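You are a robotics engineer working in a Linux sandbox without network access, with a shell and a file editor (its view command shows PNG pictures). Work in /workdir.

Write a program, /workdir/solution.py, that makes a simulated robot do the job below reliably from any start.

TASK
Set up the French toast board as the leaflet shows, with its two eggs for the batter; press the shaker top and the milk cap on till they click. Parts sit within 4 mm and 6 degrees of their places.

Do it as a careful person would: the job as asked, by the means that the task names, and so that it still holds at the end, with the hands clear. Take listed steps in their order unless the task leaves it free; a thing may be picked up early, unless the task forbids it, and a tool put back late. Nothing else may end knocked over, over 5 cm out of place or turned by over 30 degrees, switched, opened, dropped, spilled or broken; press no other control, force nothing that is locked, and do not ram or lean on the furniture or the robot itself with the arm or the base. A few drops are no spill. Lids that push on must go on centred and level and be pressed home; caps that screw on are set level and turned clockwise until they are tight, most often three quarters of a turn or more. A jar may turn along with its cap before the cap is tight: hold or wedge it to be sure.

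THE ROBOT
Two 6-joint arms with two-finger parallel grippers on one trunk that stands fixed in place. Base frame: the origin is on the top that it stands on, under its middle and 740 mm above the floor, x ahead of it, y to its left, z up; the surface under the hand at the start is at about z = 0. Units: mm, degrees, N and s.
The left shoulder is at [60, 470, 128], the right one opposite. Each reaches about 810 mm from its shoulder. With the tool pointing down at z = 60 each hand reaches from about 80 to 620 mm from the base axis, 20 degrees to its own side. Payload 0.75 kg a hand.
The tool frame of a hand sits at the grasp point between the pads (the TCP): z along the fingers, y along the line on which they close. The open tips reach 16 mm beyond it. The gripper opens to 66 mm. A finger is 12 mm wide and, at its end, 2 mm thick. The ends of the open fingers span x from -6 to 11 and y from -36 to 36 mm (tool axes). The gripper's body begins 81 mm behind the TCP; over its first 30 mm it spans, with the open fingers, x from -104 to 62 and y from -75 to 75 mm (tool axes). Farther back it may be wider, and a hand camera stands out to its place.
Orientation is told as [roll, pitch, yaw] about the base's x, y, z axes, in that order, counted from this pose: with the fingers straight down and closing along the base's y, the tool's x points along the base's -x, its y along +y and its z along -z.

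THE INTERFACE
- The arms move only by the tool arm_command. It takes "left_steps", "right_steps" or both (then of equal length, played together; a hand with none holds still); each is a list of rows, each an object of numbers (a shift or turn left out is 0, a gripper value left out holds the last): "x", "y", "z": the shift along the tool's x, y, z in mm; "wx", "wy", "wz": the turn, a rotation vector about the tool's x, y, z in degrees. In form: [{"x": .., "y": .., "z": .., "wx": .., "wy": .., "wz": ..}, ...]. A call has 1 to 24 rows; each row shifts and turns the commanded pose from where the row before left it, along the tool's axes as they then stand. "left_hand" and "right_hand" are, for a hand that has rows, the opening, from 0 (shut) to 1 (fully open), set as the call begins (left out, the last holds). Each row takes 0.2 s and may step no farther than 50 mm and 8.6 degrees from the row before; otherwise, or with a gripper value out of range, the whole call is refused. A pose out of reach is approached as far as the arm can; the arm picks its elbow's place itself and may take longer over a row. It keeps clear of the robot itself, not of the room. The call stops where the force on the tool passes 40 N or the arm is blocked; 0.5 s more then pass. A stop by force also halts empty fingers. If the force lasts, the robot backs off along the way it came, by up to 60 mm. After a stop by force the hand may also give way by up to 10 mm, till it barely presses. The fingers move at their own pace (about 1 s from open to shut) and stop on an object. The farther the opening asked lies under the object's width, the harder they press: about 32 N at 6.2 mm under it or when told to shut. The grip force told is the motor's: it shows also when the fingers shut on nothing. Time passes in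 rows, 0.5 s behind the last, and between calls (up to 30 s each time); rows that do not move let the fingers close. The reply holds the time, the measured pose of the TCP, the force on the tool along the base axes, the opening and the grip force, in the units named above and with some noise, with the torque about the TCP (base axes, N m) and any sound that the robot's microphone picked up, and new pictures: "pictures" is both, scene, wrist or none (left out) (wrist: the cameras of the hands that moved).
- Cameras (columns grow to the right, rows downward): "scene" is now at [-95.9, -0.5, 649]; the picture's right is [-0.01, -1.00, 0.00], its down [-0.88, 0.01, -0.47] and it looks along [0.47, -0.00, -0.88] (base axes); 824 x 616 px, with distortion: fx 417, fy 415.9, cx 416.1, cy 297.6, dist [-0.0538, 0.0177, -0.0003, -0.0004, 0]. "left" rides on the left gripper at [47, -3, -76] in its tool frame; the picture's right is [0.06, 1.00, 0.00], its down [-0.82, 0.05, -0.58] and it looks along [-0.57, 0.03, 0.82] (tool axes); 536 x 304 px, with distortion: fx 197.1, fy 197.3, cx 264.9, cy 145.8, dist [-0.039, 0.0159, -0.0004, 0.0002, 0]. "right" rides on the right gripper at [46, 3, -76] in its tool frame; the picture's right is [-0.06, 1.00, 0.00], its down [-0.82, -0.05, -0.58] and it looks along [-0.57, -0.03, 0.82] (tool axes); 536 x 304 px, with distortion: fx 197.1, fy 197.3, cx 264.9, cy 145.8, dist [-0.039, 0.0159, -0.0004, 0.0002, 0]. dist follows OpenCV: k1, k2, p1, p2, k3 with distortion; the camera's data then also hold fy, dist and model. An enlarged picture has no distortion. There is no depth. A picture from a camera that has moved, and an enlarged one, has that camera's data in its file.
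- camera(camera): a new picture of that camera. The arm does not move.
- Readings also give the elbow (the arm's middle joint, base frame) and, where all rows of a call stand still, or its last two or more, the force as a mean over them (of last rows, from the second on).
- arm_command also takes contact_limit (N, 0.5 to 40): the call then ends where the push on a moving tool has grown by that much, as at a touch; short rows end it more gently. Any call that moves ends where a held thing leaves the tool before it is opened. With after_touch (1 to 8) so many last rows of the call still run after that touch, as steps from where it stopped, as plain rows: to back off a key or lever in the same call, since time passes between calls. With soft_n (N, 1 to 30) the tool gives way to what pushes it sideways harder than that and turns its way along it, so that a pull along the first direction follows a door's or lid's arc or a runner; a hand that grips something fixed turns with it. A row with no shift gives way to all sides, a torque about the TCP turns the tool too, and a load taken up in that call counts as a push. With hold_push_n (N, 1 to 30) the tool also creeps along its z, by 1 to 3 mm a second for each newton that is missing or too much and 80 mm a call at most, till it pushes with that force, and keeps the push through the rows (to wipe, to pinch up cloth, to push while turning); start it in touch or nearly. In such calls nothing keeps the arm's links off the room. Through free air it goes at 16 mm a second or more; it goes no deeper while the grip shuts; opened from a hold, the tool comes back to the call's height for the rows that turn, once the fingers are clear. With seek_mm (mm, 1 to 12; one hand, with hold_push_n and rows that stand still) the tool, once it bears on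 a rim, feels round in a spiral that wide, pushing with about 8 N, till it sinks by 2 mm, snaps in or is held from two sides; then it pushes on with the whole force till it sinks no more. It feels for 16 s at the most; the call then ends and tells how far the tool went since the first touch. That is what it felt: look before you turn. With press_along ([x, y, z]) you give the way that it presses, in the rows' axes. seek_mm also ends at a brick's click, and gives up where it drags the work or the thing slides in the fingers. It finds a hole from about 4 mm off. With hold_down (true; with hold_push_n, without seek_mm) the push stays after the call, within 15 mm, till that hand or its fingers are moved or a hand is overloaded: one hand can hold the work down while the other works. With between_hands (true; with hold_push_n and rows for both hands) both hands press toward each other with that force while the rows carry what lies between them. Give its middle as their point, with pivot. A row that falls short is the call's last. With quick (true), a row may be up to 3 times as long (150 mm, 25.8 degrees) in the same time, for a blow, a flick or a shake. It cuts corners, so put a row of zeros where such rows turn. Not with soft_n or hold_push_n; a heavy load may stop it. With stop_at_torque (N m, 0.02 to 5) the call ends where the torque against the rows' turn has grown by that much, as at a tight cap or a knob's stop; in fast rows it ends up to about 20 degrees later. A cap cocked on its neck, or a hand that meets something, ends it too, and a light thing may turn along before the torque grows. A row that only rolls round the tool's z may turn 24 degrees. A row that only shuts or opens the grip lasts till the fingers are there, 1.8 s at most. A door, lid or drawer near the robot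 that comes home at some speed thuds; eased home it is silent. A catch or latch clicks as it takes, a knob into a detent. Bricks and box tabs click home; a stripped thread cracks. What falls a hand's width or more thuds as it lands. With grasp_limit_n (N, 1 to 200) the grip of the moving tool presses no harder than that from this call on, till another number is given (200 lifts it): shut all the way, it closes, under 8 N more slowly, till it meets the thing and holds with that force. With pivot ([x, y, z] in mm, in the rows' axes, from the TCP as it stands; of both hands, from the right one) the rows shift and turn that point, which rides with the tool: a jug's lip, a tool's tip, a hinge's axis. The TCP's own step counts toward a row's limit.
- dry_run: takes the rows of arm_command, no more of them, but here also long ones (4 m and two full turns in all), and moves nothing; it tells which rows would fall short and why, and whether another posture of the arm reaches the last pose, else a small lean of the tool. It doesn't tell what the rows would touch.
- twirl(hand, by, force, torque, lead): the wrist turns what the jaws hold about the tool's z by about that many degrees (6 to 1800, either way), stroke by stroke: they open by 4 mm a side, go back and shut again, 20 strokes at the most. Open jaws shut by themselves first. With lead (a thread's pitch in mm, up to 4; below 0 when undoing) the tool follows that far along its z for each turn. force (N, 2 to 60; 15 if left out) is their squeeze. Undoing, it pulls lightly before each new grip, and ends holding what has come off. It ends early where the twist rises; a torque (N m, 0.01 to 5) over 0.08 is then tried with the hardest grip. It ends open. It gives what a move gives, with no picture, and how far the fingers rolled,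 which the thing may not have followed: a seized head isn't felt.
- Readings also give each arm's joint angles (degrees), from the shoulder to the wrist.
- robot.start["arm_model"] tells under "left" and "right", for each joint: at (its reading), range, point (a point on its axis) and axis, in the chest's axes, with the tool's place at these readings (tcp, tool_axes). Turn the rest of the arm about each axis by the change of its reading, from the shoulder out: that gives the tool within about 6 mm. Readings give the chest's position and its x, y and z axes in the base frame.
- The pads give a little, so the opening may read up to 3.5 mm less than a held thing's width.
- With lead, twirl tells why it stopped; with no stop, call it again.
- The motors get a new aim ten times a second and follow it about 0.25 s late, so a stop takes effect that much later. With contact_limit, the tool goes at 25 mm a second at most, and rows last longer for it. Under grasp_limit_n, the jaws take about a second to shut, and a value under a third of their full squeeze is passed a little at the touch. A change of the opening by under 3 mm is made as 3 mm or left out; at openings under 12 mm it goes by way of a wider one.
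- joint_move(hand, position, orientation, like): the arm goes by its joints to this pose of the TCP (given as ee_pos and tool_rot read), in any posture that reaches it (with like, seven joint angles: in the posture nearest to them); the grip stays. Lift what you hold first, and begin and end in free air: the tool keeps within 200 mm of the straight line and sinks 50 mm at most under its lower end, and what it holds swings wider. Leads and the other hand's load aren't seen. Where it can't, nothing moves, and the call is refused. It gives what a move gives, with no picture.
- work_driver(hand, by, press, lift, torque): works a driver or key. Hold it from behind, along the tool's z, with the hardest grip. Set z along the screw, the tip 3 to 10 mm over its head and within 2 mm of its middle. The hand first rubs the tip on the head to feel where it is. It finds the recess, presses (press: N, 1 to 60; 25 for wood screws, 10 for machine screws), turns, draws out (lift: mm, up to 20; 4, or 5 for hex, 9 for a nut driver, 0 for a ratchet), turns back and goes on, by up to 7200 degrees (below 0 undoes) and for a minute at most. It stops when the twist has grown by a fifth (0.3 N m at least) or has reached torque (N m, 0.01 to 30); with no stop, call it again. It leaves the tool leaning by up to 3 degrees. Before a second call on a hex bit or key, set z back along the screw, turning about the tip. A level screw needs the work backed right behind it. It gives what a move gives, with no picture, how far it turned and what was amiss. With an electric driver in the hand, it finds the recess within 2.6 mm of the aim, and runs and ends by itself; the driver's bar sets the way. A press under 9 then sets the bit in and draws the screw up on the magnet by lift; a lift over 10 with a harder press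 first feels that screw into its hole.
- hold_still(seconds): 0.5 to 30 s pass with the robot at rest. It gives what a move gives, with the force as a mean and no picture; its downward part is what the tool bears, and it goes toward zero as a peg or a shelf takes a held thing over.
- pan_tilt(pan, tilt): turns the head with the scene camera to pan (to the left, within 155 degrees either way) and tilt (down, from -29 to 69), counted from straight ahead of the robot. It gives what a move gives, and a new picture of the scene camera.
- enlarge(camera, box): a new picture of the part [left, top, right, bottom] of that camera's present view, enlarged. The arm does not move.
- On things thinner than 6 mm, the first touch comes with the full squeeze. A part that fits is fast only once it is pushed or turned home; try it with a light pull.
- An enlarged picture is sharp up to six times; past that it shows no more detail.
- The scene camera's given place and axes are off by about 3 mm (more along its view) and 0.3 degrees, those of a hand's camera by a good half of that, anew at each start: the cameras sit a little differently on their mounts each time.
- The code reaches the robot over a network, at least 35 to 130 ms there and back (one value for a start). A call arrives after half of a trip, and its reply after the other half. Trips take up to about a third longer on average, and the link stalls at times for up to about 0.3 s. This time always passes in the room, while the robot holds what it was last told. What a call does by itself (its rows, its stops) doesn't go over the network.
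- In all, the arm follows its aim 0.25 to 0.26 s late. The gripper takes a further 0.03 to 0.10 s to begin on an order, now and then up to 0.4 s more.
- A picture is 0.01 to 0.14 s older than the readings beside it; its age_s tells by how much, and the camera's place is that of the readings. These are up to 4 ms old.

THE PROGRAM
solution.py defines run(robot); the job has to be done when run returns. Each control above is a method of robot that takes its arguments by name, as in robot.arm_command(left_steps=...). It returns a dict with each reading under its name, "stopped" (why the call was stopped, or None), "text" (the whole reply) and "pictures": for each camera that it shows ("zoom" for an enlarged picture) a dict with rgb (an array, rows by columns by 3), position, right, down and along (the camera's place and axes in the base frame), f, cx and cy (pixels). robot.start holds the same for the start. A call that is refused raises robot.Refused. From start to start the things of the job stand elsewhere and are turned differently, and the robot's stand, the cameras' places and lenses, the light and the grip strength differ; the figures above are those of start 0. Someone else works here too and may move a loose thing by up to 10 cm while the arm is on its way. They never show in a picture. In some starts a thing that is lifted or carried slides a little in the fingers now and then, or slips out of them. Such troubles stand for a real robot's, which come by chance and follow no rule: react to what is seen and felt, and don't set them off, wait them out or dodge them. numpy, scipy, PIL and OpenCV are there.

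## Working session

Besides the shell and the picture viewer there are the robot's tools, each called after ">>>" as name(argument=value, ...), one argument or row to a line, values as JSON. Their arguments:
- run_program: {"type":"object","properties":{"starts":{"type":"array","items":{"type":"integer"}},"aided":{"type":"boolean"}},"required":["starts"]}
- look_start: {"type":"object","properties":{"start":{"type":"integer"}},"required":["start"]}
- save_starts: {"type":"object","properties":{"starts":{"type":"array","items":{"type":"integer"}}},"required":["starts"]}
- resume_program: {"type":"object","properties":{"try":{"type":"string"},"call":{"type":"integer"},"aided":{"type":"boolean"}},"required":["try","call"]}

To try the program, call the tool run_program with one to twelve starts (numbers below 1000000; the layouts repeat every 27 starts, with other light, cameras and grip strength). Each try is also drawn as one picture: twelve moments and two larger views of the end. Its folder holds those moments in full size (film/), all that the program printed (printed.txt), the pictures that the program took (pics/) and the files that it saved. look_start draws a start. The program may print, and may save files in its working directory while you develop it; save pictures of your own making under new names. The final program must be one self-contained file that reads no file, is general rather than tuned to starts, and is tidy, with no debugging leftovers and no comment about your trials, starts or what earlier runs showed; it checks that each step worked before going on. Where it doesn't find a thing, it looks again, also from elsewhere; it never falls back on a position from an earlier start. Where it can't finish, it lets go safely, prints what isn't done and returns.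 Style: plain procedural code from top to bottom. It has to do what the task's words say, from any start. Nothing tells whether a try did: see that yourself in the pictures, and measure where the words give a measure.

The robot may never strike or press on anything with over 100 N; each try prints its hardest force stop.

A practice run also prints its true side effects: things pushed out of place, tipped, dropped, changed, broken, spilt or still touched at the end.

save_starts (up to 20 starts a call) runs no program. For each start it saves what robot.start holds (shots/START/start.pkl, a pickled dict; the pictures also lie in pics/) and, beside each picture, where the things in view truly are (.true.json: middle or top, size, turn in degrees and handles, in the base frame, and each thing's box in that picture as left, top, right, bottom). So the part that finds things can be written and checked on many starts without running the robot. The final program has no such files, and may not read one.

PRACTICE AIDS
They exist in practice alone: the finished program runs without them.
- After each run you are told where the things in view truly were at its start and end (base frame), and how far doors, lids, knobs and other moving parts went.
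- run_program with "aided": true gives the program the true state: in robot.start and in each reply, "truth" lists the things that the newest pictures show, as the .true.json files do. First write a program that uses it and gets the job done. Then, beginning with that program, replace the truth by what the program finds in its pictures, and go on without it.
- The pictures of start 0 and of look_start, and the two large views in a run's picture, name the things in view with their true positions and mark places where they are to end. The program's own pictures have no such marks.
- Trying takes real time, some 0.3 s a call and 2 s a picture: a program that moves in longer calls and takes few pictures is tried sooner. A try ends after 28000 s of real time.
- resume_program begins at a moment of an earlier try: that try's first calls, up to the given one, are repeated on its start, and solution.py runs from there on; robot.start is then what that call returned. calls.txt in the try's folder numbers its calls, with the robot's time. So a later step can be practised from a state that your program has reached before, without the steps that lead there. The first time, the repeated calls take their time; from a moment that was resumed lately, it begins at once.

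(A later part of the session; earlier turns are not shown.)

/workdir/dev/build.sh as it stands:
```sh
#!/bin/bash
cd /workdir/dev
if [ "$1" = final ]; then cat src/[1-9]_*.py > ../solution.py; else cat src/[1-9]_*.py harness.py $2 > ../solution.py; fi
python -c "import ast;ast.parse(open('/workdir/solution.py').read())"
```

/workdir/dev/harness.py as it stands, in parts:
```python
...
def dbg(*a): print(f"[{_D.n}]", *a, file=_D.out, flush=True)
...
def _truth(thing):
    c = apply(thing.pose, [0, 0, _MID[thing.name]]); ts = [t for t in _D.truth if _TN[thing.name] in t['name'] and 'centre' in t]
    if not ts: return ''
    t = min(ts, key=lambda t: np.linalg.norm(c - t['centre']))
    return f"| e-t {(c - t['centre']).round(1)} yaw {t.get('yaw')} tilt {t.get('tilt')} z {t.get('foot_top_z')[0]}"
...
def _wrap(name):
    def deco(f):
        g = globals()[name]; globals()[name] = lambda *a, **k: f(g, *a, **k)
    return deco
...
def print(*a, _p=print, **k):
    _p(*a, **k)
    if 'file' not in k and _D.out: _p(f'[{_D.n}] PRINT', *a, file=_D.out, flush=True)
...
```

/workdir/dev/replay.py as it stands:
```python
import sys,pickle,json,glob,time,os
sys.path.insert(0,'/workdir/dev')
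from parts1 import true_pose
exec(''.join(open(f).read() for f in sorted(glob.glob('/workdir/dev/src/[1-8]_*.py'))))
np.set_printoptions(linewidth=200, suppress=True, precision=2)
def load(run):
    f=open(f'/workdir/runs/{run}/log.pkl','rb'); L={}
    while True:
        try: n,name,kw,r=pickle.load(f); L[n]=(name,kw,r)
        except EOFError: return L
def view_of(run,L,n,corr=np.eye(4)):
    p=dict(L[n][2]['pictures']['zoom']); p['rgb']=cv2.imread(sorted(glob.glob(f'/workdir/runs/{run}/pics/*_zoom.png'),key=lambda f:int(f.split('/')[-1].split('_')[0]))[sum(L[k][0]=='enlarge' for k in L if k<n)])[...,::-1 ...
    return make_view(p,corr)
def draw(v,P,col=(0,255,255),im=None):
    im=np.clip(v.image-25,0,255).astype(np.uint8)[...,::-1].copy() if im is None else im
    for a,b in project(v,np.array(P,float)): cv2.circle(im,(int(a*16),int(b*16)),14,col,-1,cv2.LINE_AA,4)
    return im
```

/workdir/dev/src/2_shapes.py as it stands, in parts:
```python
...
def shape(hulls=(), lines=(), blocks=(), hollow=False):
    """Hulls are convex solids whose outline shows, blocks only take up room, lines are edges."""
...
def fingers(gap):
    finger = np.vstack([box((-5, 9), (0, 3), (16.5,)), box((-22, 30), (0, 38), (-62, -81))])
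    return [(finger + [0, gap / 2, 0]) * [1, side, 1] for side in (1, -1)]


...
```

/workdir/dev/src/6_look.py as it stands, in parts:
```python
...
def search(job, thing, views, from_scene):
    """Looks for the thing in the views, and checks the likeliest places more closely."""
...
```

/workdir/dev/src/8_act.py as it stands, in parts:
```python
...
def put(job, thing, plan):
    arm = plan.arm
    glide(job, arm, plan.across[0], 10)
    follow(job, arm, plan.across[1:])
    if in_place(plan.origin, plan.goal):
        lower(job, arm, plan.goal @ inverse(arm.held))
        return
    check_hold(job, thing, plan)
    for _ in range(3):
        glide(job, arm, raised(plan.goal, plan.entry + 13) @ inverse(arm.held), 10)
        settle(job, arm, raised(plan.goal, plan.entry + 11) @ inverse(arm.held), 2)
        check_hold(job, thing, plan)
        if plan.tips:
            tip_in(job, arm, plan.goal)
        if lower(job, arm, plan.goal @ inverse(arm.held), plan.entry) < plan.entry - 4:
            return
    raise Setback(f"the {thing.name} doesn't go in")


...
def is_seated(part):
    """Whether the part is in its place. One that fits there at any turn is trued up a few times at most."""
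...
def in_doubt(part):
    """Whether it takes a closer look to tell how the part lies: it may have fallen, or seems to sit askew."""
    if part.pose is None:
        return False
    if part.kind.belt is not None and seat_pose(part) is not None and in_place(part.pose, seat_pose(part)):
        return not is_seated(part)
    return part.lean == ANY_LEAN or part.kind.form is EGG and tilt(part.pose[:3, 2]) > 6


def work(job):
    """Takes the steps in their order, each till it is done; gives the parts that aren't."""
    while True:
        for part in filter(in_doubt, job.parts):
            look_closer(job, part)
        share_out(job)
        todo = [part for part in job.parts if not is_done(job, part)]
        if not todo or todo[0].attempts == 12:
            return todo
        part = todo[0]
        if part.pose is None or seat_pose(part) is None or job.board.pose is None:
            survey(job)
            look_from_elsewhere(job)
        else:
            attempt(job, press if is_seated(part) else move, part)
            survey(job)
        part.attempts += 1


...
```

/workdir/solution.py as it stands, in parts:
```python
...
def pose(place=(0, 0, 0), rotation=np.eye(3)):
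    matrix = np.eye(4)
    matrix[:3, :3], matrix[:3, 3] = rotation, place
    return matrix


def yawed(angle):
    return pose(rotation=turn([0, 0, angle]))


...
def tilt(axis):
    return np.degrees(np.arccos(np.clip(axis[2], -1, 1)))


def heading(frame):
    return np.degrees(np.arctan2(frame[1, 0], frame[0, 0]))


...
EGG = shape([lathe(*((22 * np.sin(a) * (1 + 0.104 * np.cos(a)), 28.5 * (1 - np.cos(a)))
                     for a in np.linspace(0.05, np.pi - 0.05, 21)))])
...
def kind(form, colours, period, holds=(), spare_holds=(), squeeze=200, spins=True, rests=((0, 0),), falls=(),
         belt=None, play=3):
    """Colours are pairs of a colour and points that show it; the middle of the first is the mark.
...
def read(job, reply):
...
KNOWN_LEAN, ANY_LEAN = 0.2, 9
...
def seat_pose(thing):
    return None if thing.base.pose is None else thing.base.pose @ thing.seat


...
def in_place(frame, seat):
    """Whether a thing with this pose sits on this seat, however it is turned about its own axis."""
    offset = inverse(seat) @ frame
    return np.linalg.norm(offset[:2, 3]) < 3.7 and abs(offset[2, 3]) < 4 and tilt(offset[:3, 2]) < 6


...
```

```bash
cd /workdir; python3 - <<'EOF'
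f='dev/src/8_act.py'; s=open(f).read()
old=s[s.index('    if part.kind.belt is not None and seat_pose(part)'):s.index('\n\n\ndef work(job)')]
new='''    seat, bottle = seat_pose(part), part.kind.belt is not None
    misturned = bottle and seat is not None and in_place(part.pose, seat) and not is_seated(part)
    return part.lean == ANY_LEAN or misturned or part.kind.form is EGG and tilt(part.pose[:3, 2]) > 6'''
open(f,'w').write(s.replace(old,new))
EOF
cat > dev/x_misturn.py <<'EOF'

_FOOLED = set()
@_wrap('move')
def _(g, job, thing):
    if thing.kind.belt is not None and thing.name not in _FOOLED:
        _FOOLED.add(thing.name); a = np.random.default_rng(int(abs(thing.pose[0, 3] * 1000))).uniform(12, 168)
        thing.pose = thing.pose @ yawed(a); dbg('PRINT FOOL', thing.name, round(a))
    g(job, thing)
@_wrap('look_closer')
def _(g, job, thing):
    before = heading(thing.pose); g(job, thing)
    dbg('PRINT LOOK', thing.name, f'{before % 180:.0f} ->', None if thing.pose is None else f'{heading(thing.pose) % 180:.0f} ' + _truth(thing))
@_wrap('measure')
def _(g, job, thing):
    before = None if thing.pose is None else heading(thing.pose); g(job, thing)
    if thing.kind.belt is not None and before is not None: dbg('PRINT MEASURE', thing.name, f'{before % 180:.0f} ->', None if thing.pose is None else f'{heading(thing.pose) % 180:.0f} ' + _truth(thing))
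EOF
dev/build.sh dev x_misturn.py; tail -3 solution.py | cut -c1-150
```

```text
def _(g, job, thing):
    before = None if thing.pose is None else heading(thing.pose); g(job, thing)
    if thing.kind.belt is not None and before is not None: dbg('PRINT MEASURE', thing.name, f'{before % 180:.0f} ->', None if thing.pose is None else 
```

>>> run_program(
  starts=[245,223,169,220,67,113,151,173],
  aided=true,
)

```text
start 245: the program ran to its end; ended at 935 s after 803 calls; force stops 0; side effects: none; picture: runs/041_start245/film.png
truly, at the start (base frame, mm): station board middle [273.0, -65.0, 36.0], turned 172.0 degrees; dipping tub middle [457.0, 303.0, 42.0], turned -92.0 degrees; dipping tub middle [460.0, -440.0, 42.0], turned -95.0 degrees; white egg middle [346.0, 353.0, 32.0], turned -92.0 degrees; white egg middle [342.0, 263.0, 32.0], turned -92.0 degrees; small milk bottle middle [348.0, -363.0, 59.0], turned -95.0 degrees; square cinnamon shaker middle [342.0, -436.0, 44.0], turned -95.0 degrees; vanilla bottle middle [337.0, -504.0, 49.0], turned -95.0 degrees; beating fork middle [265.0, 311.0, 18.0], turned 178.0 degrees; milk bottle cap middle [116.0, -321.0, 6.0], turned 61.0 degrees; shaker top middle [280.0, -440.0, 12.0], turned 73.0 degrees; milk and spice tray middle [373.0, -433.0, 6.0], turned -95.0 degrees; french toast board leaflet middle [631.0, -81.0, 133.0], turned -88.0 degrees; egg tray middle [369.0, 307.0, 8.0], turned -92.0 degrees
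truly, at the end (base frame, mm): station board middle [273.0, -65.0, 36.0], turned 172.0 degrees; dipping tub middle [174.0, -98.0, 54.0], turned 174.0 degrees; dipping tub middle [362.0, -122.0, 54.0], turned -7.0 degrees; white egg middle [446.0, -20.0, 44.0], turned -73.0 degrees; white egg middle [380.0, -11.0, 44.0], turned -129.0 degrees; small milk bottle middle [304.0, -1.0, 71.0], turned -7.0 degrees; square cinnamon shaker middle [229.0, 10.0, 56.0], turned -8.0 degrees; vanilla bottle middle [165.0, 18.0, 61.0], turned -5.0 degrees; beating fork middle [110.0, 26.0, 118.0], turned 173.0 degrees; milk bottle cap middle [304.0, -1.0, 123.0], turned 37.0 degrees; shaker top middle [229.0, 10.0, 91.0], turned 155.0 degrees; yellow napkin middle [136.0, 699.0, 24.0], its own corners [[103.0, 729.0, 1.0], [124.0, 581.0, 5.0], [165.0, 725.0, 59.0], [144.0, 823.0, -11.0]], 22% lying open; milk and spice tray middle [373.0, -433.0, 6.0], turned -95.0 degrees; egg tray middle [369.0, 307.0, 8.0], turned -92.0 degrees
Setback: the cap is not where it was
The board is set up.

start 223: the program ran to its end; ended at 939 s after 770 calls; force stops 0; side effects: none; picture: runs/041_start223/film.png
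truly, at the start (base frame, mm): station board middle [282.0, 6.0, 36.0], turned -4.0 degrees; dipping tub middle [471.0, 355.0, 42.0], turned -87.0 degrees; dipping tub middle [459.0, -376.0, 42.0], turned -92.0 degrees; white egg middle [355.0, 394.0, 32.0], turned -87.0 degrees; white egg middle [360.0, 304.0, 32.0], turned -87.0 degrees; small milk bottle middle [343.0, -305.0, 59.0], turned -92.0 degrees; square cinnamon shaker middle [341.0, -379.0, 44.0], turned -92.0 degrees; vanilla bottle middle [339.0, -447.0, 49.0], turned -92.0 degrees; beating fork middle [279.0, 344.0, 18.0], turned -177.0 degrees; milk bottle cap middle [268.0, -346.0, 10.0], turned 164.0 degrees; shaker top middle [157.0, -293.0, 8.0], turned -158.0 degrees; milk and spice tray middle [371.0, -373.0, 6.0], turned -92.0 degrees; french toast board leaflet middle [628.0, -2.0, 133.0], turned -88.0 degrees; egg tray middle [383.0, 350.0, 8.0], turned -87.0 degrees
truly, at the end (base frame, mm): station board middle [282.0, 6.0, 36.0], turned -4.0 degrees; dipping tub middle [381.0, 45.0, 54.0], turned 176.0 degrees; dipping tub middle [190.0, 58.0, 54.0], turned -4.0 degrees; white egg middle [114.0, -52.0, 44.0], turned 180.0 degrees; white egg middle [179.0, -56.0, 44.0], turned -152.0 degrees; small milk bottle middle [255.0, -60.0, 71.0], turned 175.0 degrees; square cinnamon shaker middle [331.0, -65.0, 56.0], turned -94.0 degrees; vanilla bottle middle [395.0, -71.0, 61.0], turned -6.0 degrees; beating fork middle [450.0, -73.0, 118.0], turned -4.0 degrees; milk bottle cap middle [255.0, -60.0, 123.0], turned 173.0 degrees; shaker top middle [331.0, -65.0, 91.0], turned -177.0 degrees; yellow napkin middle [136.0, 749.0, 24.0], its own corners [[103.0, 779.0, 1.0], [124.0, 631.0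, 5.0], [165.0, 775.0, 59.0], [144.0, 873.0, -11.0]], 22% lying open; milk and spice tray middle [371.0, -373.0, 6.0], turned -92.0 degrees; egg tray middle [382.0, 350.0, 8.0], turned -87.0 degrees
The board is set up.

start 169: the program ran to its end; ended at 982 s after 886 calls; force stops 0; side effects: none; picture: runs/041_start169/film.png
truly, at the start (base frame, mm): station board middle [282.0, 6.0, 36.0], turned -4.0 degrees; dipping tub middle [470.0, 355.0, 42.0], turned -87.0 degrees; dipping tub middle [460.0, -376.0, 42.0], turned -92.0 degrees; white egg middle [355.0, 394.0, 32.0], turned -87.0 degrees; white egg middle [360.0, 304.0, 32.0], turned -87.0 degrees; small milk bottle middle [344.0, -305.0, 59.0], turned -92.0 degrees; square cinnamon shaker middle [341.0, -378.0, 44.0], turned -92.0 degrees; vanilla bottle middle [340.0, -446.0, 49.0], turned -92.0 degrees; beating fork middle [279.0, 345.0, 18.0], turned -177.0 degrees; milk bottle cap middle [268.0, -345.0, 10.0], turned 164.0 degrees; shaker top middle [157.0, -293.0, 8.0], turned -158.0 degrees; french toast board leaflet middle [628.0, -2.0, 133.0], turned -88.0 degrees; milk and spice tray middle [372.0, -373.0, 6.0], turned -92.0 degrees; egg tray middle [383.0, 350.0, 8.0], turned -87.0 degrees
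truly, at the end (base frame, mm): station board middle [282.0, 6.0, 36.0], turned -4.0 degrees; dipping tub middle [380.0, 44.0, 54.0], turned 176.0 degrees; dipping tub middle [189.0, 57.0, 54.0], turned -2.0 degrees; white egg middle [113.0, -53.0, 44.0], turned -136.0 degrees; white egg middle [179.0, -55.0, 44.0], turned -152.0 degrees; small milk bottle middle [255.0, -61.0, 71.0], turned -3.0 degrees; square cinnamon shaker middle [332.0, -65.0, 56.0], turned -94.0 degrees; vanilla bottle middle [395.0, -69.0, 61.0], turned 177.0 degrees; beating fork middle [448.0, -74.0, 118.0], turned 179.0 degrees; milk bottle cap middle [255.0, -61.0, 123.0], turned 175.0 degrees; shaker top middle [332.0, -65.0, 91.0], turned -137.0 degrees; yellow napkin middle [136.0, 749.0, 24.0], its own corners [[103.0, 779.0, 1.0], [124.0, 631.0, 5.0], [165.0, 775.0, 59.0], [144.0, 873.0, -11.0]], 22% lying open; milk and spice tray middle [372.0, -373.0, 6.0], turned -92.0 degrees; egg tray middle [383.0, 350.0, 8.0], turned -87.0 degrees
Setback: the fork is not where it was
The board is set up.

start 220: the program ran to its end; ended at 863 s after 772 calls; force stops 0; side effects: none; picture: runs/041_start220/film.png
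truly, at the start (base frame, mm): station board middle [292.0, 91.0, 36.0], turned -9.0 degrees; dipping tub middle [455.0, 440.0, 42.0], turned -98.0 degrees; dipping tub middle [503.0, -273.0, 42.0], turned -96.0 degrees; white egg middle [350.0, 500.0, 32.0], turned -98.0 degrees; white egg middle [337.0, 411.0, 32.0], turned -98.0 degrees; small milk bottle middle [393.0, -194.0, 59.0], turned -96.0 degrees; square cinnamon shaker middle [385.0, -267.0, 44.0], turned -96.0 degrees; vanilla bottle middle [378.0, -335.0, 49.0], turned -96.0 degrees; beating fork middle [265.0, 467.0, 18.0], turned 172.0 degrees; milk bottle cap middle [142.0, -165.0, 6.0], turned -35.0 degrees; shaker top middle [113.0, -253.0, 8.0], turned -142.0 degrees; milk and spice tray middle [416.0, -264.0, 6.0], turned -96.0 degrees; french toast board leaflet middle [630.0, 90.0, 133.0], turned -90.0 degrees; egg tray middle [368.0, 452.0, 8.0], turned -98.0 degrees
truly, at the end (base frame, mm): station board middle [292.0, 91.0, 36.0], turned -9.0 degrees; dipping tub middle [205.0, 151.0, 54.0], turned 173.0 degrees; dipping tub middle [393.0, 122.0, 54.0], turned 171.0 degrees; white egg middle [121.0, 49.0, 44.0], turned 164.0 degrees; white egg middle [184.0, 39.0, 44.0], turned -137.0 degrees; small milk bottle middle [261.0, 28.0, 71.0], turned -9.0 degrees; square cinnamon shaker middle [335.0, 16.0, 56.0], turned -99.0 degrees; vanilla bottle middle [398.0, 7.0, 61.0], turned -8.0 degrees; beating fork middle [452.0, -3.0, 118.0], turned 171.0 degrees; milk bottle cap middle [261.0, 28.0, 123.0], turned -58.0 degrees; shaker top middle [335.0, 16.0, 91.0], turned 179.0 degrees; egg tray middle [368.0, 452.0, 8.0], turned -98.0 degrees; milk and spice tray middle [416.0, -264.0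, 6.0], turned -96.0 degrees
The board is set up.

start 67: the program ran to its end; ended at 952 s after 866 calls; force stops 0; side effects: none; picture: runs/041_start67/film.png
truly, at the start (base frame, mm): station board middle [368.0, 95.0, 36.0], turned -91.0 degrees; dipping tub middle [434.0, 456.0, 42.0], turned -91.0 degrees; dipping tub middle [477.0, -272.0, 42.0], turned -84.0 degrees; white egg middle [322.0, 502.0, 32.0], turned -91.0 degrees; white egg middle [321.0, 412.0, 32.0], turned -91.0 degrees; small milk bottle middle [353.0, -216.0, 59.0], turned -84.0 degrees; square cinnamon shaker middle [361.0, -290.0, 44.0], turned -84.0 degrees; vanilla bottle middle [368.0, -357.0, 49.0], turned -84.0 degrees; beating fork middle [242.0, 458.0, 18.0], turned 179.0 degrees; milk bottle cap middle [251.0, -214.0, 10.0], turned -40.0 degrees; shaker top middle [181.0, -324.0, 8.0], turned -21.0 degrees; milk and spice tray middle [390.0, -281.0, 6.0], turned -84.0 degrees; egg tray middle [346.0, 457.0, 8.0], turned -91.0 degrees; french toast board leaflet middle [634.0, 75.0, 133.0], turned -90.0 degrees
truly, at the end (base frame, mm): station board middle [368.0, 95.0, 36.0], turned -91.0 degrees; dipping tub middle [416.0, 189.0, 54.0], turned -92.0 degrees; dipping tub middle [412.0, 0.0, 54.0], turned -90.0 degrees; white egg middle [303.0, 196.0, 44.0], turned -150.0 degrees; white egg middle [304.0, 261.0, 44.0], turned -122.0 degrees; small milk bottle middle [300.0, 119.0, 71.0], turned -91.0 degrees; square cinnamon shaker middle [300.0, 43.0, 56.0], turned -91.0 degrees; vanilla bottle middle [299.0, -22.0, 61.0], turned -91.0 degrees; beating fork middle [298.0, -76.0, 118.0], turned -92.0 degrees; milk bottle cap middle [300.0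, 119.0, 123.0], turned -10.0 degrees; shaker top middle [300.0, 43.0, 91.0], turned -51.0 degrees; egg tray middle [346.0, 457.0, 8.0], turned -91.0 degrees; yellow napkin middle [136.0, 849.0, 24.0], its own corners [[103.0, 879.0, 1.0], [124.0, 731.0, 5.0], [165.0, 875.0, 59.0], [144.0, 973.0, -11.0]], 22% lying open; milk and spice tray middle [390.0, -281.0, 6.0], turned -84.0 degrees
Setback: the shaker is not where it was
Setback: the right hand has lost its hold
The board is set up.

start 113: the program ran to its end; ended at 958 s after 777 calls; force stops 0; side effects: none; picture: runs/041_start113/film.png
truly, at the start (base frame, mm): station board middle [270.0, 11.0, 36.0], turned 178.0 degrees; dipping tub middle [463.0, 347.0, 42.0], turned -106.0 degrees; dipping tub middle [490.0, -382.0, 42.0], turned -92.0 degrees; white egg middle [367.0, 421.0, 32.0], turned -106.0 degrees; white egg middle [342.0, 335.0, 32.0], turned -106.0 degrees; small milk bottle middle [375.0, -310.0, 59.0], turned -92.0 degrees; square cinnamon shaker middle [372.0, -384.0, 44.0], turned -92.0 degrees; vanilla bottle middle [369.0, -451.0, 49.0], turned -92.0 degrees; beating fork middle [279.0, 400.0, 18.0], turned 164.0 degrees; milk bottle cap middle [171.0, -360.0, 6.0], turned -26.0 degrees; shaker top middle [73.0, -334.0, 8.0], turned -40.0 degrees; milk and spice tray middle [402.0, -379.0, 6.0], turned -92.0 degrees; egg tray middle [378.0, 371.0, 8.0], turned -106.0 degrees; french toast board leaflet middle [631.0, -16.0, 133.0], turned -91.0 degrees
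truly, at the end (base frame, mm): station board middle [270.0, 11.0, 36.0], turned 178.0 degrees; dipping tub middle [172.0, -32.0, 59.0], turned 178.0 degrees; dipping tub middle [364.0, -36.0, 54.0], turned -2.0 degrees; white egg middle [438.0, 73.0, 44.0], turned -138.0 degrees; white egg middle [373.0, 75.0, 44.0], turned -152.0 degrees; small milk bottle middle [294.0, 79.0, 71.0], turned -178.0 degrees; square cinnamon shaker middle [218.0, 81.0, 56.0], turned -2.0 degrees; vanilla bottle middle [154.0, 84.0, 61.0], turned -1.0 degrees; beating fork middle [100.0, 86.0, 118.0], turned -2.0 degrees; milk bottle cap middle [294.0, 79.0, 123.0], turned 103.0 degrees; shaker top middle [218.0, 81.0, 91.0], turned 91.0 degrees; milk and spice tray middle [402.0, -379.0, 6.0], turned -92.0 degrees; egg tray middle [378.0, 371.0, 8.0], turned -106.0 degrees
The board is set up.

start 151: the program ran to its end; ended at 923 s after 807 calls; force stops 0; side effects: none; picture: runs/041_start151/film.png
truly, at the start (base frame, mm): station board middle [284.0, 84.0, 36.0], turned -15.0 degrees; dipping tub middle [441.0, 453.0, 42.0], turned -99.0 degrees; dipping tub middle [453.0, -245.0, 42.0], turned -90.0 degrees; white egg middle [336.0, 515.0, 32.0], turned -99.0 degrees; white egg middle [322.0, 426.0, 32.0], turned -99.0 degrees; small milk bottle middle [335.0, -177.0, 59.0], turned -90.0 degrees; square cinnamon shaker middle [335.0, -251.0, 44.0], turned -90.0 degrees; vanilla bottle middle [335.0, -319.0, 49.0], turned -90.0 degrees; beating fork middle [251.0, 482.0, 18.0], turned 171.0 degrees; milk bottle cap middle [110.0, -278.0, 6.0], turned -152.0 degrees; shaker top middle [240.0, -171.0, 12.0], turned -165.0 degrees; milk and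 spice tray middle [365.0, -245.0, 6.0], turned -90.0 degrees; egg tray middle [354.0, 466.0, 8.0], turned -99.0 degrees; french toast board leaflet middle [636.0, 106.0, 133.0], turned -90.0 degrees
truly, at the end (base frame, mm): station board middle [284.0, 84.0, 36.0], turned -15.0 degrees; dipping tub middle [205.0, 153.0, 54.0], turned 164.0 degrees; dipping tub middle [388.0, 103.0, 54.0], turned 163.0 degrees; white egg middle [106.0, 63.0, 44.0], turned 173.0 degrees; white egg middle [169.0, 46.0, 44.0], turned -174.0 degrees; small milk bottle middle [245.0, 24.0, 71.0], turned -15.0 degrees; square cinnamon shaker middle [317.0, 5.0, 56.0], turned -105.0 degrees; vanilla bottle middle [379.0, -13.0, 61.0], turned -16.0 degrees; beating fork middle [430.0, -28.0, 118.0], turned 165.0 degrees; milk bottle cap middle [245.0, 24.0, 123.0], turned 164.0 degrees; shaker top middle [317.0, 5.0, 91.0], turned -180.0 degrees; egg tray middle [354.0, 466.0, 8.0], turned -99.0 degrees; milk and spice tray middle [365.0, -245.0, 6.0], turned -90.0 degrees
The board is set up.

start 173: the program ran to its end; ended at 897 s after 798 calls; force stops 0; side effects: none; picture: runs/041_start173/film.png
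truly, at the start (base frame, mm): station board middle [321.0, 3.0, 36.0], turned -90.0 degrees; dipping tub middle [427.0, 364.0, 42.0], turned -92.0 degrees; dipping tub middle [418.0, -383.0, 42.0], turned -96.0 degrees; white egg middle [316.0, 413.0, 32.0], turned -92.0 degrees; white egg middle [313.0, 323.0, 32.0], turned -92.0 degrees; small milk bottle middle [308.0, -302.0, 59.0], turned -96.0 degrees; square cinnamon shaker middle [300.0, -376.0, 44.0], turned -96.0 degrees; vanilla bottle middle [292.0, -444.0, 49.0], turned -96.0 degrees; beating fork middle [236.0, 371.0, 18.0], turned 178.0 degrees; milk bottle cap middle [93.0, -296.0, 6.0], turned -48.0 degrees; shaker top middle [229.0, -380.0, 12.0], turned -160.0 degrees; french toast board leaflet middle [580.0, -10.0, 133.0], turned -90.0 degrees; milk and spice tray middle [330.0, -373.0, 6.0], turned -96.0 degrees; egg tray middle [340.0, 367.0, 8.0], turned -92.0 degrees
truly, at the end (base frame, mm): station board middle [321.0, 3.0, 36.0], turned -90.0 degrees; dipping tub middle [366.0, 98.0, 54.0], turned -89.0 degrees; dipping tub middle [367.0, -91.0, 54.0], turned -89.0 degrees; white egg middle [254.0, 104.0, 44.0], turned -150.0 degrees; white egg middle [253.0, 168.0, 44.0], turned -122.0 degrees; small milk bottle middle [254.0, 25.0, 71.0], turned -89.0 degrees; square cinnamon shaker middle [254.0, -50.0, 56.0], turned -90.0 degrees; vanilla bottle middle [253.0, -115.0, 61.0], turned -88.0 degrees; beating fork middle [252.0, -169.0, 118.0], turned -91.0 degrees; milk bottle cap middle [254.0, 25.0, 123.0], turned -122.0 degrees; shaker top middle [254.0, -50.0, 91.0], turned -145.0 degrees; milk and spice tray middle [330.0, -373.0, 6.0], turned -96.0 degrees; yellow napkin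 middle [86.0, 749.0, 24.0], its own corners [[53.0, 779.0, 1.0], [74.0, 631.0, 5.0], [115.0, 775.0, 59.0], [94.0, 873.0, -11.0]], 22% lying open; egg tray middle [340.0, 367.0, 8.0], turned -92.0 degrees
Setback: the tub is not where it was
The board is set up.
```

```bash
cd /workdir; python3 dev/final.py 041; grep -h "LOOK\|FOOL\|MEASURE" runs/041_*/debug.txt | sed 's/PRINT //; s/| e-t.*yaw/| true/; s/ tilt.*//' | paste - - - - | column -t -s$'\t' | cut -c1-200; grep -n "PLAN tub" runs/041_start113/debug.txt
```

```text
041_start113 calls 777 worst 5.4mm yaw 4 tilt 8 ['dipping tub e5.4 y0 t8']
041_start151 calls 807 worst 3.2mm yaw 2 tilt 0 ['fork e3.2 y0 t0']
041_start169 calls 886 worst 2.7mm yaw 3 tilt 1 []
041_start173 calls 798 worst 1.4mm yaw 2 tilt 0 []
041_start220 calls 772 worst 2.7mm yaw 2 tilt 0 []
041_start223 calls 770 worst 2.1mm yaw 2 tilt 0 []
041_start245 calls 803 worst 2.1mm yaw 3 tilt 0 []
041_start67 calls 866 worst 1.4mm yaw 1 tilt 0 []
59:[69] PLAN tub right gap 32 tilt 16 q [  2.   4. 118.  11.  45.  67.] -> [41. 34. 70. 18. 74. 16.] 1.3s total 242s pics 37
99:[117] PLAN tub left gap 32 tilt 16 q [  4.   5. 118.  16.  46.  42.] -> [64. 24. 87. 17. 61. 29.] 1.3s total 295s pics 49bash: column: command not found
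```

```bash
cd /workdir; awk '/PLAN tub/{c++} c==2' runs/041_start113/debug.txt | awk '/PLAN egg/{exit} {print}' | cut -c1-210
```

```text
[117] PLAN tub left gap 32 tilt 16 q [  4.   5. 118.  16.  46.  42.] -> [64. 24. 87. 17. 61. 29.] 1.3s total 295s pics 49
[118]   fingers (32,) gap 32.0 force 0.1
[121]   cal left share 0.77 n 92 d [ 0.7  2.6 -0.1  0.  -0.  -0. ] off [ 0.9 -0.1  0.1 -2.5 -0.3 -0.4]
[121]   fit spot tub 1 share 0.92/0.93 n 150 d [ 0.1  0.3 -2.2  0.   0.  -0. ] [463.  345.9   1.6] yaw 73.8 tilt 0.3 | e-t [-0.2 -1.2 -1.9] yaw -106.0 tilt 0 z 4.0
[122]     go 3 miss [ 0.2 -0.7  0.1 -0.1 -0.2  0.1] z 110.7 F [ 1.3 -0.9  1.5]
[123]     go 2 miss [ 1.  -0.6  0.5 -0.1 -0.2  0.2] z 108.1 F [ 0.8 -0.1  1.5]
[125]   cal left share 1.00 n 92 d [ 0.1  0.6 -0.7 -0.1  0.   0. ] off [ 1.  -0.2  0.2 -2.5 -0.3 -0.4]
[125]   fit spot tub 1 share 0.91/0.91 n 160 d [ 0.4 -0.5  0.5 -0.  -0.2 -0.2] [463.5 345.4   2.1] yaw 73.6 tilt 0.5 | e-t [ 0.2 -1.7 -1.4] yaw -106.0 tilt 0 z 4.0
[126]     go 11 miss [ 0.5  0.3 -0.6 -0.2  0.  -0.2] z 68.5 F [ 0.8 -0.5  2. ]
[128]   cal left share 0.96 n 80 d [-0.   0.3 -0.5 -0.1  0.1  0. ] off [ 1.  -0.2  0.2 -2.5 -0.3 -0.3]
[128]   fit spot tub 1 share 0.87/0.74 n 156 d [ 0.4  0.5  1.3  0.2  0.  -0.9] [463.9 346.    3.4] yaw 72.7 tilt 0.6 | e-t [ 0.6 -1.2 -0.1] yaw -106.0 tilt 0 z 4.0
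[129]     go 2 miss [-0.4  0.6  0.2  0.2  0.2  0.3] z 67.8 F [-3.1  0.  -1.2]
[130]   fingers (0, 200) gap 1.3 force 28.9
[131]     go 4 part-goal [289.4 376.5   5.4  -0.2  -0.4  75.6] F [-0.4 -0.6 -2.6] gap 1.3
[133]     go 27 part-goal [ 1.7 -0.3 32.4 -0.3  0.2 -0.3] F [-1.5  4.7 -1.1] gap 1.3
[135]   cal left share 0.85 n 186 d [-0.3  0.1  1.5 -0.1 -0.1 -0. ] off [ 0.9 -0.1  0.2 -2.5 -0.3 -0.4]
[136]   fit check_hold tub 2 share 0.94/0.93 n 562 d [ 0.2  2.5 -2.1 -2.   0.  -0.5] [175.5 -29.9  44.9] yaw -3.0 tilt 2.2 | e-t [ 0.6 -1.5 -1.7] yaw 177.0 tilt 1 z 46.0
[137]     go 3 part-goal [-0.4  0.4 26.5 -0.2 -0.3 -0.4] F [-0.9  4.4 -1.4] gap 1.3
[139]   cal left share 0.92 n 196 d [-0.2  0.1  0.2  0.   0.   0. ] off [ 0.9 -0.1  0.2 -2.5 -0.3 -0.4]
[140]   fit check_hold tub 2 share 0.93/0.93 n 554 d [ 0.4 -0.3 -0.7 -0.5 -0.3  0.3] [173.9 -31.3  41.7] yaw -2.3 tilt 1.0 | e-t [ 1.4 -1.8 -2.8] yaw 177.0 tilt 2 z 43.0
[141]     go 2 part-goal [-1.4 -0.4 22.8 -0.1  0.1  0.1] F [-0.2  0.2  0.4] gap 1.3
[142]     go 2 part-goal [-0.2  0.5 19.7  0.3  0.   0.1] F [ 0.4 -0.2  1. ] gap 1.3
[143]     go 2 part-goal [-0.6 -0.7 17.7 -0.   0.2  0.2] F [-0.6 -0.4  0.5] gap 1.3
[144]     go 2 part-goal [ 0.5 -0.1 15.1  0.2  0.1  0.1] F [0.  0.3 0.4] gap 1.3
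[145]     go 2 part-goal [-0.5  1.1 10.6  0.1  0.1 -0. ] F [ 1.3 -0.9  0.4] gap 1.3
[146]     go 2 part-goal [ 0.  -0.4  8.1 -0.1 -0.1 -0.1] F [ 0.2 -0.4  0.9] gap 1.3
[147]     go 2 part-goal [ 0.   0.   5.5 -0.   0.1 -0. ] F [ 1.2 -0.9  3.3] gap 1.3
[148]     go 2 part-goal [ 1.  -0.8  2.8 -0.3 -0.1  0.2] F [ 1.2 -0.8  1.3] gap 1.3
[149]     go 2 part-goal [ 0.7 -0.9  2.9 -0.3  0.   0.2] F [0.7 0.7 3.2] gap 1.3
[150]     go 2 part-goal [ 1.  -1.5  2.3 -0.5 -0.1  0. ] F [1.6 0.  4.3] gap 1.3
[151]     go 2 part-goal [ 1.3 -0.9  0.7 -0.3  0.   0.1] F [0.5 1.7 4.9] gap 1.3
[152]     go 2 part-goal [ 1.8 -2.  -0.1 -0.5 -0.1  0.2] F [ 1.6 -0.4  5.7] gap 1.3
[153]     go 1 part-goal [ 1.8 -1.4 -0.1 -0.  -0.1  0.5] F [-0.5  0.7 -0.5] gap 1.3
[153]   LOWER -0.3
[154]   fingers (32,) gap 32.3 force 0.2
[155]     go 6 miss [-1.8  1.  -4.   0.5  0.2 -0.3] z 125.8 F [-0.7 -0.1 -1.3]
[156]     go 4 miss [-0.1  0.2 -0.2  0.  -0.2 -0.2] z 149.7 F [-0.4 -0.7 -2.3]
[158]   cal left share 0.84 n 241 d [-0.  -0.1  0.2 -0.  -0.   0. ] off [ 0.9 -0.1  0.2 -2.5 -0.3 -0.5]
[161]   fit measure tub 2 share 0.84/0.85 n 676 d [-2.7 -1.6  0.8  5.   3.2 -0.6] [170.7 -30.8  16.9] yaw -2.2 tilt 5.8 | e-t [ 0.7 -2.1 -3.8] yaw 178.0 tilt 8 z 10.0
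[164] SURVEY boa 0.85 tra 0.90 tra 0.91 tub 0.94 tub 0.96 egg 0.76 egg 0.79 mil 0.79 cap 0.96 sha 0.85 top 0.72 van 0.82 for 0.80 tra 0.90 tra 0.91
[164] SEAT tub [  2.8   0.1   0.9  -5.    7.7 179.6] True False
```

```bash
cd /workdir; python3 - <<'EOF'
import cv2,glob,numpy as np,sys
sys.path.insert(0,'/workdir/dev')
exec(open('/workdir/dev/replay.py').read())
L=load('041_start113')
ims=[]
for n in (139,140,158,161):
    v=view_of('041_start113',L,n); im=np.clip(v.image-25,0,255).astype(np.uint8)[...,::-1]; ims.append(cv2.resize(im,(720,int(720*im.shape[0]/im.shape[1]))))
cv2.imwrite('dev/a.png',np.hstack([np.vstack([ims[0],ims[1]]),np.vstack([ims[2],ims[3]])]))
for n in range(140,162):
    t=[x for x in L[n][2].get('truth',[]) if 'tub' in x['name'] and x['centre'][0]<250]
    if t: print(n,L[n][0],t[0]['centre'],t[0].get('tilt'),t[0].get('foot_top_z'))
EOF
grep -h "LOOK\|MEASURE" runs/041_*/debug.txt | sed 's/.*PRINT //; s/| e-t.*yaw/| true/; s/ tilt.*//' | awk '{d=($5-$8)%180; if(d<0)d+=180; if(d>90)d-=180; printf "%s %s %d; ", substr($1,1,1), substr($2,1,3), d} END {print ""}'
echo; echo "measured vs true tilt of seated parts"; grep -h "fit measure" runs/03[0-9]_*/debug.txt runs/041_*/debug.txt | python3 -c "
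import sys,re,numpy as np
R={}
for l in sys.stdin:
    m=re.search(r'measure (\w+) .*share ([\d.]+).*\[ *(-?[\d.]+) +(-?[\d.]+) +(-?[\d.]+) *\] yaw \S+ tilt (\S+) \| .* tilt (\S+) z',l)
    if m and float(m[2])>.55 and float(m[5])>12 and float(m[6])<20: R.setdefault(m[1],[]).append((float(m[6]),float(m[7]) if m[7]!='None' else 0,float(m[5])))
for k,v in R.items():
    v=np.array(v); ok=v[:,1]<=1; print(k,len(v),'measured tilt when level: pct50/95/max',np.percentile(v[ok,0],[50,95,100]).round(1),'| true>=3:',[tuple(map(float,x[:2])) for x in v if x[1]>=3])
"
```

```text
140 enlarge [172.0, -29.0, 83.0] 2 [43.0, 123.0]
141 arm_command [171.0, -29.0, 80.0] 3 [38.0, 122.0]
142 arm_command [172.0, -29.0, 77.0] 3 [35.0, 119.0]
143 arm_command [172.0, -30.0, 75.0] 3 [33.0, 117.0]
144 arm_command [173.0, -29.0, 72.0] 3 [30.0, 114.0]
145 arm_command [171.0, -28.0, 68.0] 3 [26.0, 110.0]
146 arm_command [172.0, -29.0, 66.0] 2 [24.0, 107.0]
147 arm_command [172.0, -29.0, 63.0] 2 [22.0, 105.0]
148 arm_command [172.0, -29.0, 62.0] 4 [17.0, 107.0]
149 arm_command [172.0, -29.0, 62.0] 4 [17.0, 107.0]
150 arm_command [172.0, -30.0, 62.0] 4 [17.0, 107.0]
151 arm_command [172.0, -29.0, 61.0] 5 [14.0, 108.0]
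152 arm_command [173.0, -30.0, 61.0] 6 [13.0, 109.0]
153 arm_command [173.0, -30.0, 60.0] 6 [11.0, 109.0]
154 arm_command [172.0, -32.0, 59.0] 8 [10.0, 109.0]
155 arm_command [172.0, -32.0, 59.0] 8 [10.0, 109.0]
156 arm_command [172.0, -32.0, 59.0] 8 [10.0, 109.0]
157 hold_still [172.0, -32.0, 59.0] 8 [10.0, 109.0]
158 enlarge [172.0, -32.0, 59.0] 8 [10.0, 109.0]
159 joint_move [172.0, -32.0, 59.0] 8 [10.0, 109.0]
160 joint_move [172.0, -32.0, 59.0] 8 [10.0, 109.0]
161 enlarge [172.0, -32.0, 59.0] 8 [10.0, 109.0]
M mil -2; L mil -4; M mil -1; M van 3; L van -1; M van -1; M mil 4; L mil 0; M mil 1; M van 6; L van 2; M van 1; M mil 5; L mil 1; M mil 0; M van -2; L van 0; M van -1; M mil -1; L mil 0; M mil 1; M van 5; L van 0; M van 0; M mil 4; L mil -1; M mil 0; M van 2; L van -1; M van 0; M mil 1; L mil 1; M mil 0; M van 9; L van 3; M van 2; M mil 2; L mil 0; M mil 1; M van 1; L van 0; M van 1; M mil 0; L mil 0; M mil 1; L van -3; M van 0; 

measured vs true tilt of seated parts
tub 121 measured tilt when level: pct50/95/max [0.6 1.4 2.8] | true>=3: [(5.8, 8.0)]
egg 121 measured tilt when level: pct50/95/max [0.6 1.4 6.1] | true>=3: [(1.6, 4.0), (2.3, 5.0)]
milk 59 measured tilt when level: pct50/95/max [0.4 0.6 0.7] | true>=3: []
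cap 102 measured tilt when level: pct50/95/max [0.3 0.5 0.6] | true>=3: []
shaker 51 measured tilt when level: pct50/95/max [0.2 0.6 0.7] | true>=3: []
top 105 measured tilt when level: pct50/95/max [0.4 1.  1.3] | true>=3: []
vanilla 60 measured tilt when level: pct50/95/max [0.3 0.9 2.5] | true>=3: []
fork 97 measured tilt when level: pct50/95/max [0.5 1.3 1.4] | true>=3: []
```

View /workdir/dev/a.png

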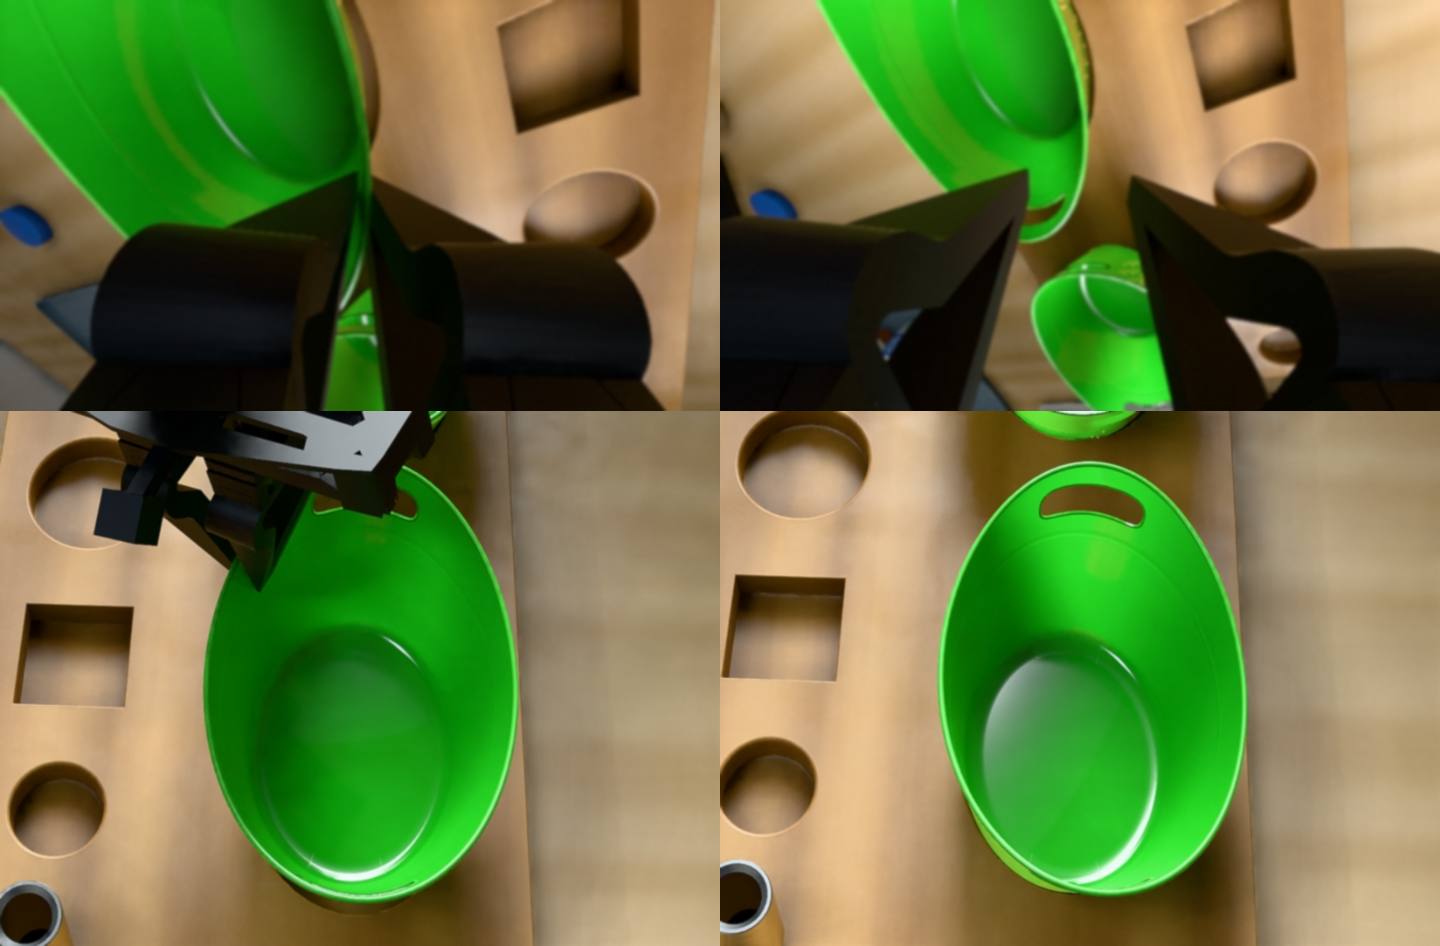

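```bash
cd /workdir; cat > dev/sub.py <<'EOF'
import glob
def sub(old,new,count=1):
    hits=[f for f in glob.glob('/workdir/dev/src/*.py') if old in open(f).read()]
    assert sum(open(f).read().count(old) for f in hits)==count,(old,hits)
    for f in hits:
        s=open(f).read(); open(f,'w').write(s.replace(old,new))
EOF
python3 - <<'EOF'
import sys; sys.path.insert(0,'dev')
from sub import sub
sub('''         belt=None, play=3):''','''         belt=None, play=3, slack=6):''')
sub('''    Play is how far it may spin in the fingers."""''','''    Play is how far it may spin in the fingers, slack how far it may seem to lean in its place."""''')
sub('''                  play=play if period else 0.01, middle=''','''                  play=play if period else 0.01, slack=slack, middle=''')
sub('''spins=False, falls=(20,)),''','''spins=False, falls=(20,), slack=3.5),''')
sub('def in_place(frame, seat):','def in_place(sort, frame, seat):')
sub('tilt(offset[:3, 2]) < 6','tilt(offset[:3, 2]) < sort.slack')
sub('0) if in_place(origin, seat) else 90','0) if in_place(sort, origin, seat) else 90')
sub('            if in_place(origin, seat):','            if in_place(thing.kind, origin, seat):')
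sub('in_place(plan.origin, plan.goal)','in_place(thing.kind, plan.origin, plan.goal)')
sub('in_place(thing.pose, seat_pose(thing))','in_place(thing.kind, thing.pose, seat_pose(thing))')
sub('in_place(part.pose, seat_pose(part))','in_place(part.kind, part.pose, seat_pose(part))')
sub('in_place(part.pose, seat)','in_place(part.kind, part.pose, seat)')
sub('part.kind.form is EGG and tilt(part.pose[:3, 2]) > 6','part.kind.form is EGG and tilt(part.pose[:3, 2]) > part.kind.slack')
EOF
sed -i 's/in_place(plan.origin, plan.goal)/in_place(thing.kind, plan.origin, plan.goal)/' dev/x_*.py
grep -n "in_place(" dev/src/*.py dev/*.py | cut -c1-170; awk 'length>120' dev/src/*.py; ls runs/041_start113/state*.pkl | head -20 | tr '\n' ' '; cat dev/resume_extra.txt
echo /workdir/runs/041_start113/state164.pkl > dev/resume.txt; echo "job.parts[2:] = []" > dev/resume_extra.txt; dev/build.sh dev
```

```text
dev/src/7_plan.py:176:    worst = max(misturn(sort, heading(inverse(seat) @ origin)) - 10, 0) if in_place(sort, origin, seat) else 90
dev/src/7_plan.py:202:def in_place(sort, frame, seat):
dev/src/7_plan.py:230:            if in_place(thing.kind, origin, seat):
dev/src/8_act.py:196:    if in_place(thing.kind, plan.origin, plan.goal):
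dev/src/8_act.py:241:    twist = in_place(thing.kind, thing.pose, seat_pose(thing))
dev/src/8_act.py:343:    if part.pose is None or seat_pose(part) is None or not in_place(part.kind, part.pose, seat_pose(part)):
dev/src/8_act.py:359:    misturned = bottle and seat is not None and in_place(part.kind, part.pose, seat) and not is_seated(part)
dev/mc.py:40:        tw=in_place(t.pose,seat_pose(t)); t.twists+=tw; before=t.pose
dev/mc.py:46:        final=in_place(pl.goal,seat_pose(t))
dev/testfork.py:10:            if in_place(t.pose,p): line.append('NOTWIST'); break
dev/x_drop.py:11:    if thing.name not in _DROPS or in_place(thing.kind, plan.origin, plan.goal) or robot_resumed(job): return g(job, thing, plan)
dev/x_drop2.py:11:    if thing.name not in _DROPS or in_place(thing.kind, plan.origin, plan.goal) or robot_resumed(job): return g(job, thing, plan)
runs/041_start113/state115.pkl runs/041_start113/state164.pkl runs/041_start113/state216.pkl runs/041_start113/state263.pkl runs/041_start113/state331.pkl runs/041_start113/state366.pkl runs/041_start113/state414.pkl runs/041_start113/state447.pkl runs/041_start113/state493.pkl runs/041_start113/state544.pkl runs/041_start113/state576.pkl runs/041_start113/state646.pkl runs/041_start113/state67.pkl runs/041_start113/state681.pkl runs/041_start113/state741.pkl runs/041_start113/state777.pkl 
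```

>>> resume_program(
  try="041_start113",
  call=164,
  aided=true,
)

```text
start 113: the program ran to its end; ended at 275 s after 51 calls; force stops 0; side effects: none; picture: runs/042_start113/film.png
truly, at the start (base frame, mm): station board middle [270.0, 11.0, 36.0], turned 178.0 degrees; dipping tub middle [463.0, 347.0, 42.0], turned -106.0 degrees; dipping tub middle [490.0, -382.0, 42.0], turned -92.0 degrees; white egg middle [367.0, 421.0, 32.0], turned -106.0 degrees; white egg middle [342.0, 335.0, 32.0], turned -106.0 degrees; small milk bottle middle [375.0, -310.0, 59.0], turned -92.0 degrees; square cinnamon shaker middle [372.0, -384.0, 44.0], turned -92.0 degrees; vanilla bottle middle [369.0, -451.0, 49.0], turned -92.0 degrees; beating fork middle [279.0, 400.0, 18.0], turned 164.0 degrees; milk bottle cap middle [171.0, -360.0, 6.0], turned -26.0 degrees; shaker top middle [73.0, -334.0, 8.0], turned -40.0 degrees; milk and spice tray middle [402.0, -379.0, 6.0], turned -92.0 degrees; egg tray middle [378.0, 371.0, 8.0], turned -106.0 degrees; french toast board leaflet middle [631.0, -16.0, 133.0], turned -91.0 degrees
truly, at the end (base frame, mm): station board middle [270.0, 11.0, 36.0], turned 178.0 degrees; dipping tub middle [173.0, -31.0, 54.0], turned 177.0 degrees; dipping tub middle [364.0, -36.0, 54.0], turned -2.0 degrees; white egg middle [367.0, 421.0, 32.0], turned -106.0 degrees; white egg middle [342.0, 335.0, 32.0], turned -106.0 degrees; small milk bottle middle [375.0, -310.0, 59.0], turned -92.0 degrees; square cinnamon shaker middle [372.0, -384.0, 44.0], turned -92.0 degrees; vanilla bottle middle [369.0, -451.0, 49.0], turned -92.0 degrees; beating fork middle [279.0, 400.0, 18.0], turned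 164.0 degrees; milk bottle cap middle [171.0, -360.0, 6.0], turned -26.0 degrees; shaker top middle [73.0, -334.0, 8.0], turned -40.0 degrees; milk and spice tray middle [402.0, -379.0, 6.0], turned -92.0 degrees; egg tray middle [378.0, 371.0, 8.0], turned -106.0 degrees
```

```bash
cd /workdir; : > dev/resume_extra.txt; cp -r dev/src dev/src_v7; dev/build.sh final; wc -l solution.py; grep -n "dbg\|pickle\|open(\|truth" solution.py; python3 -m pyflakes solution.py 2>/dev/null; diff <(cat dev/src_v6/[1-8]*.py) solution.py | grep -c '^[<>]'
```

```text
1656 solution.py
87
```

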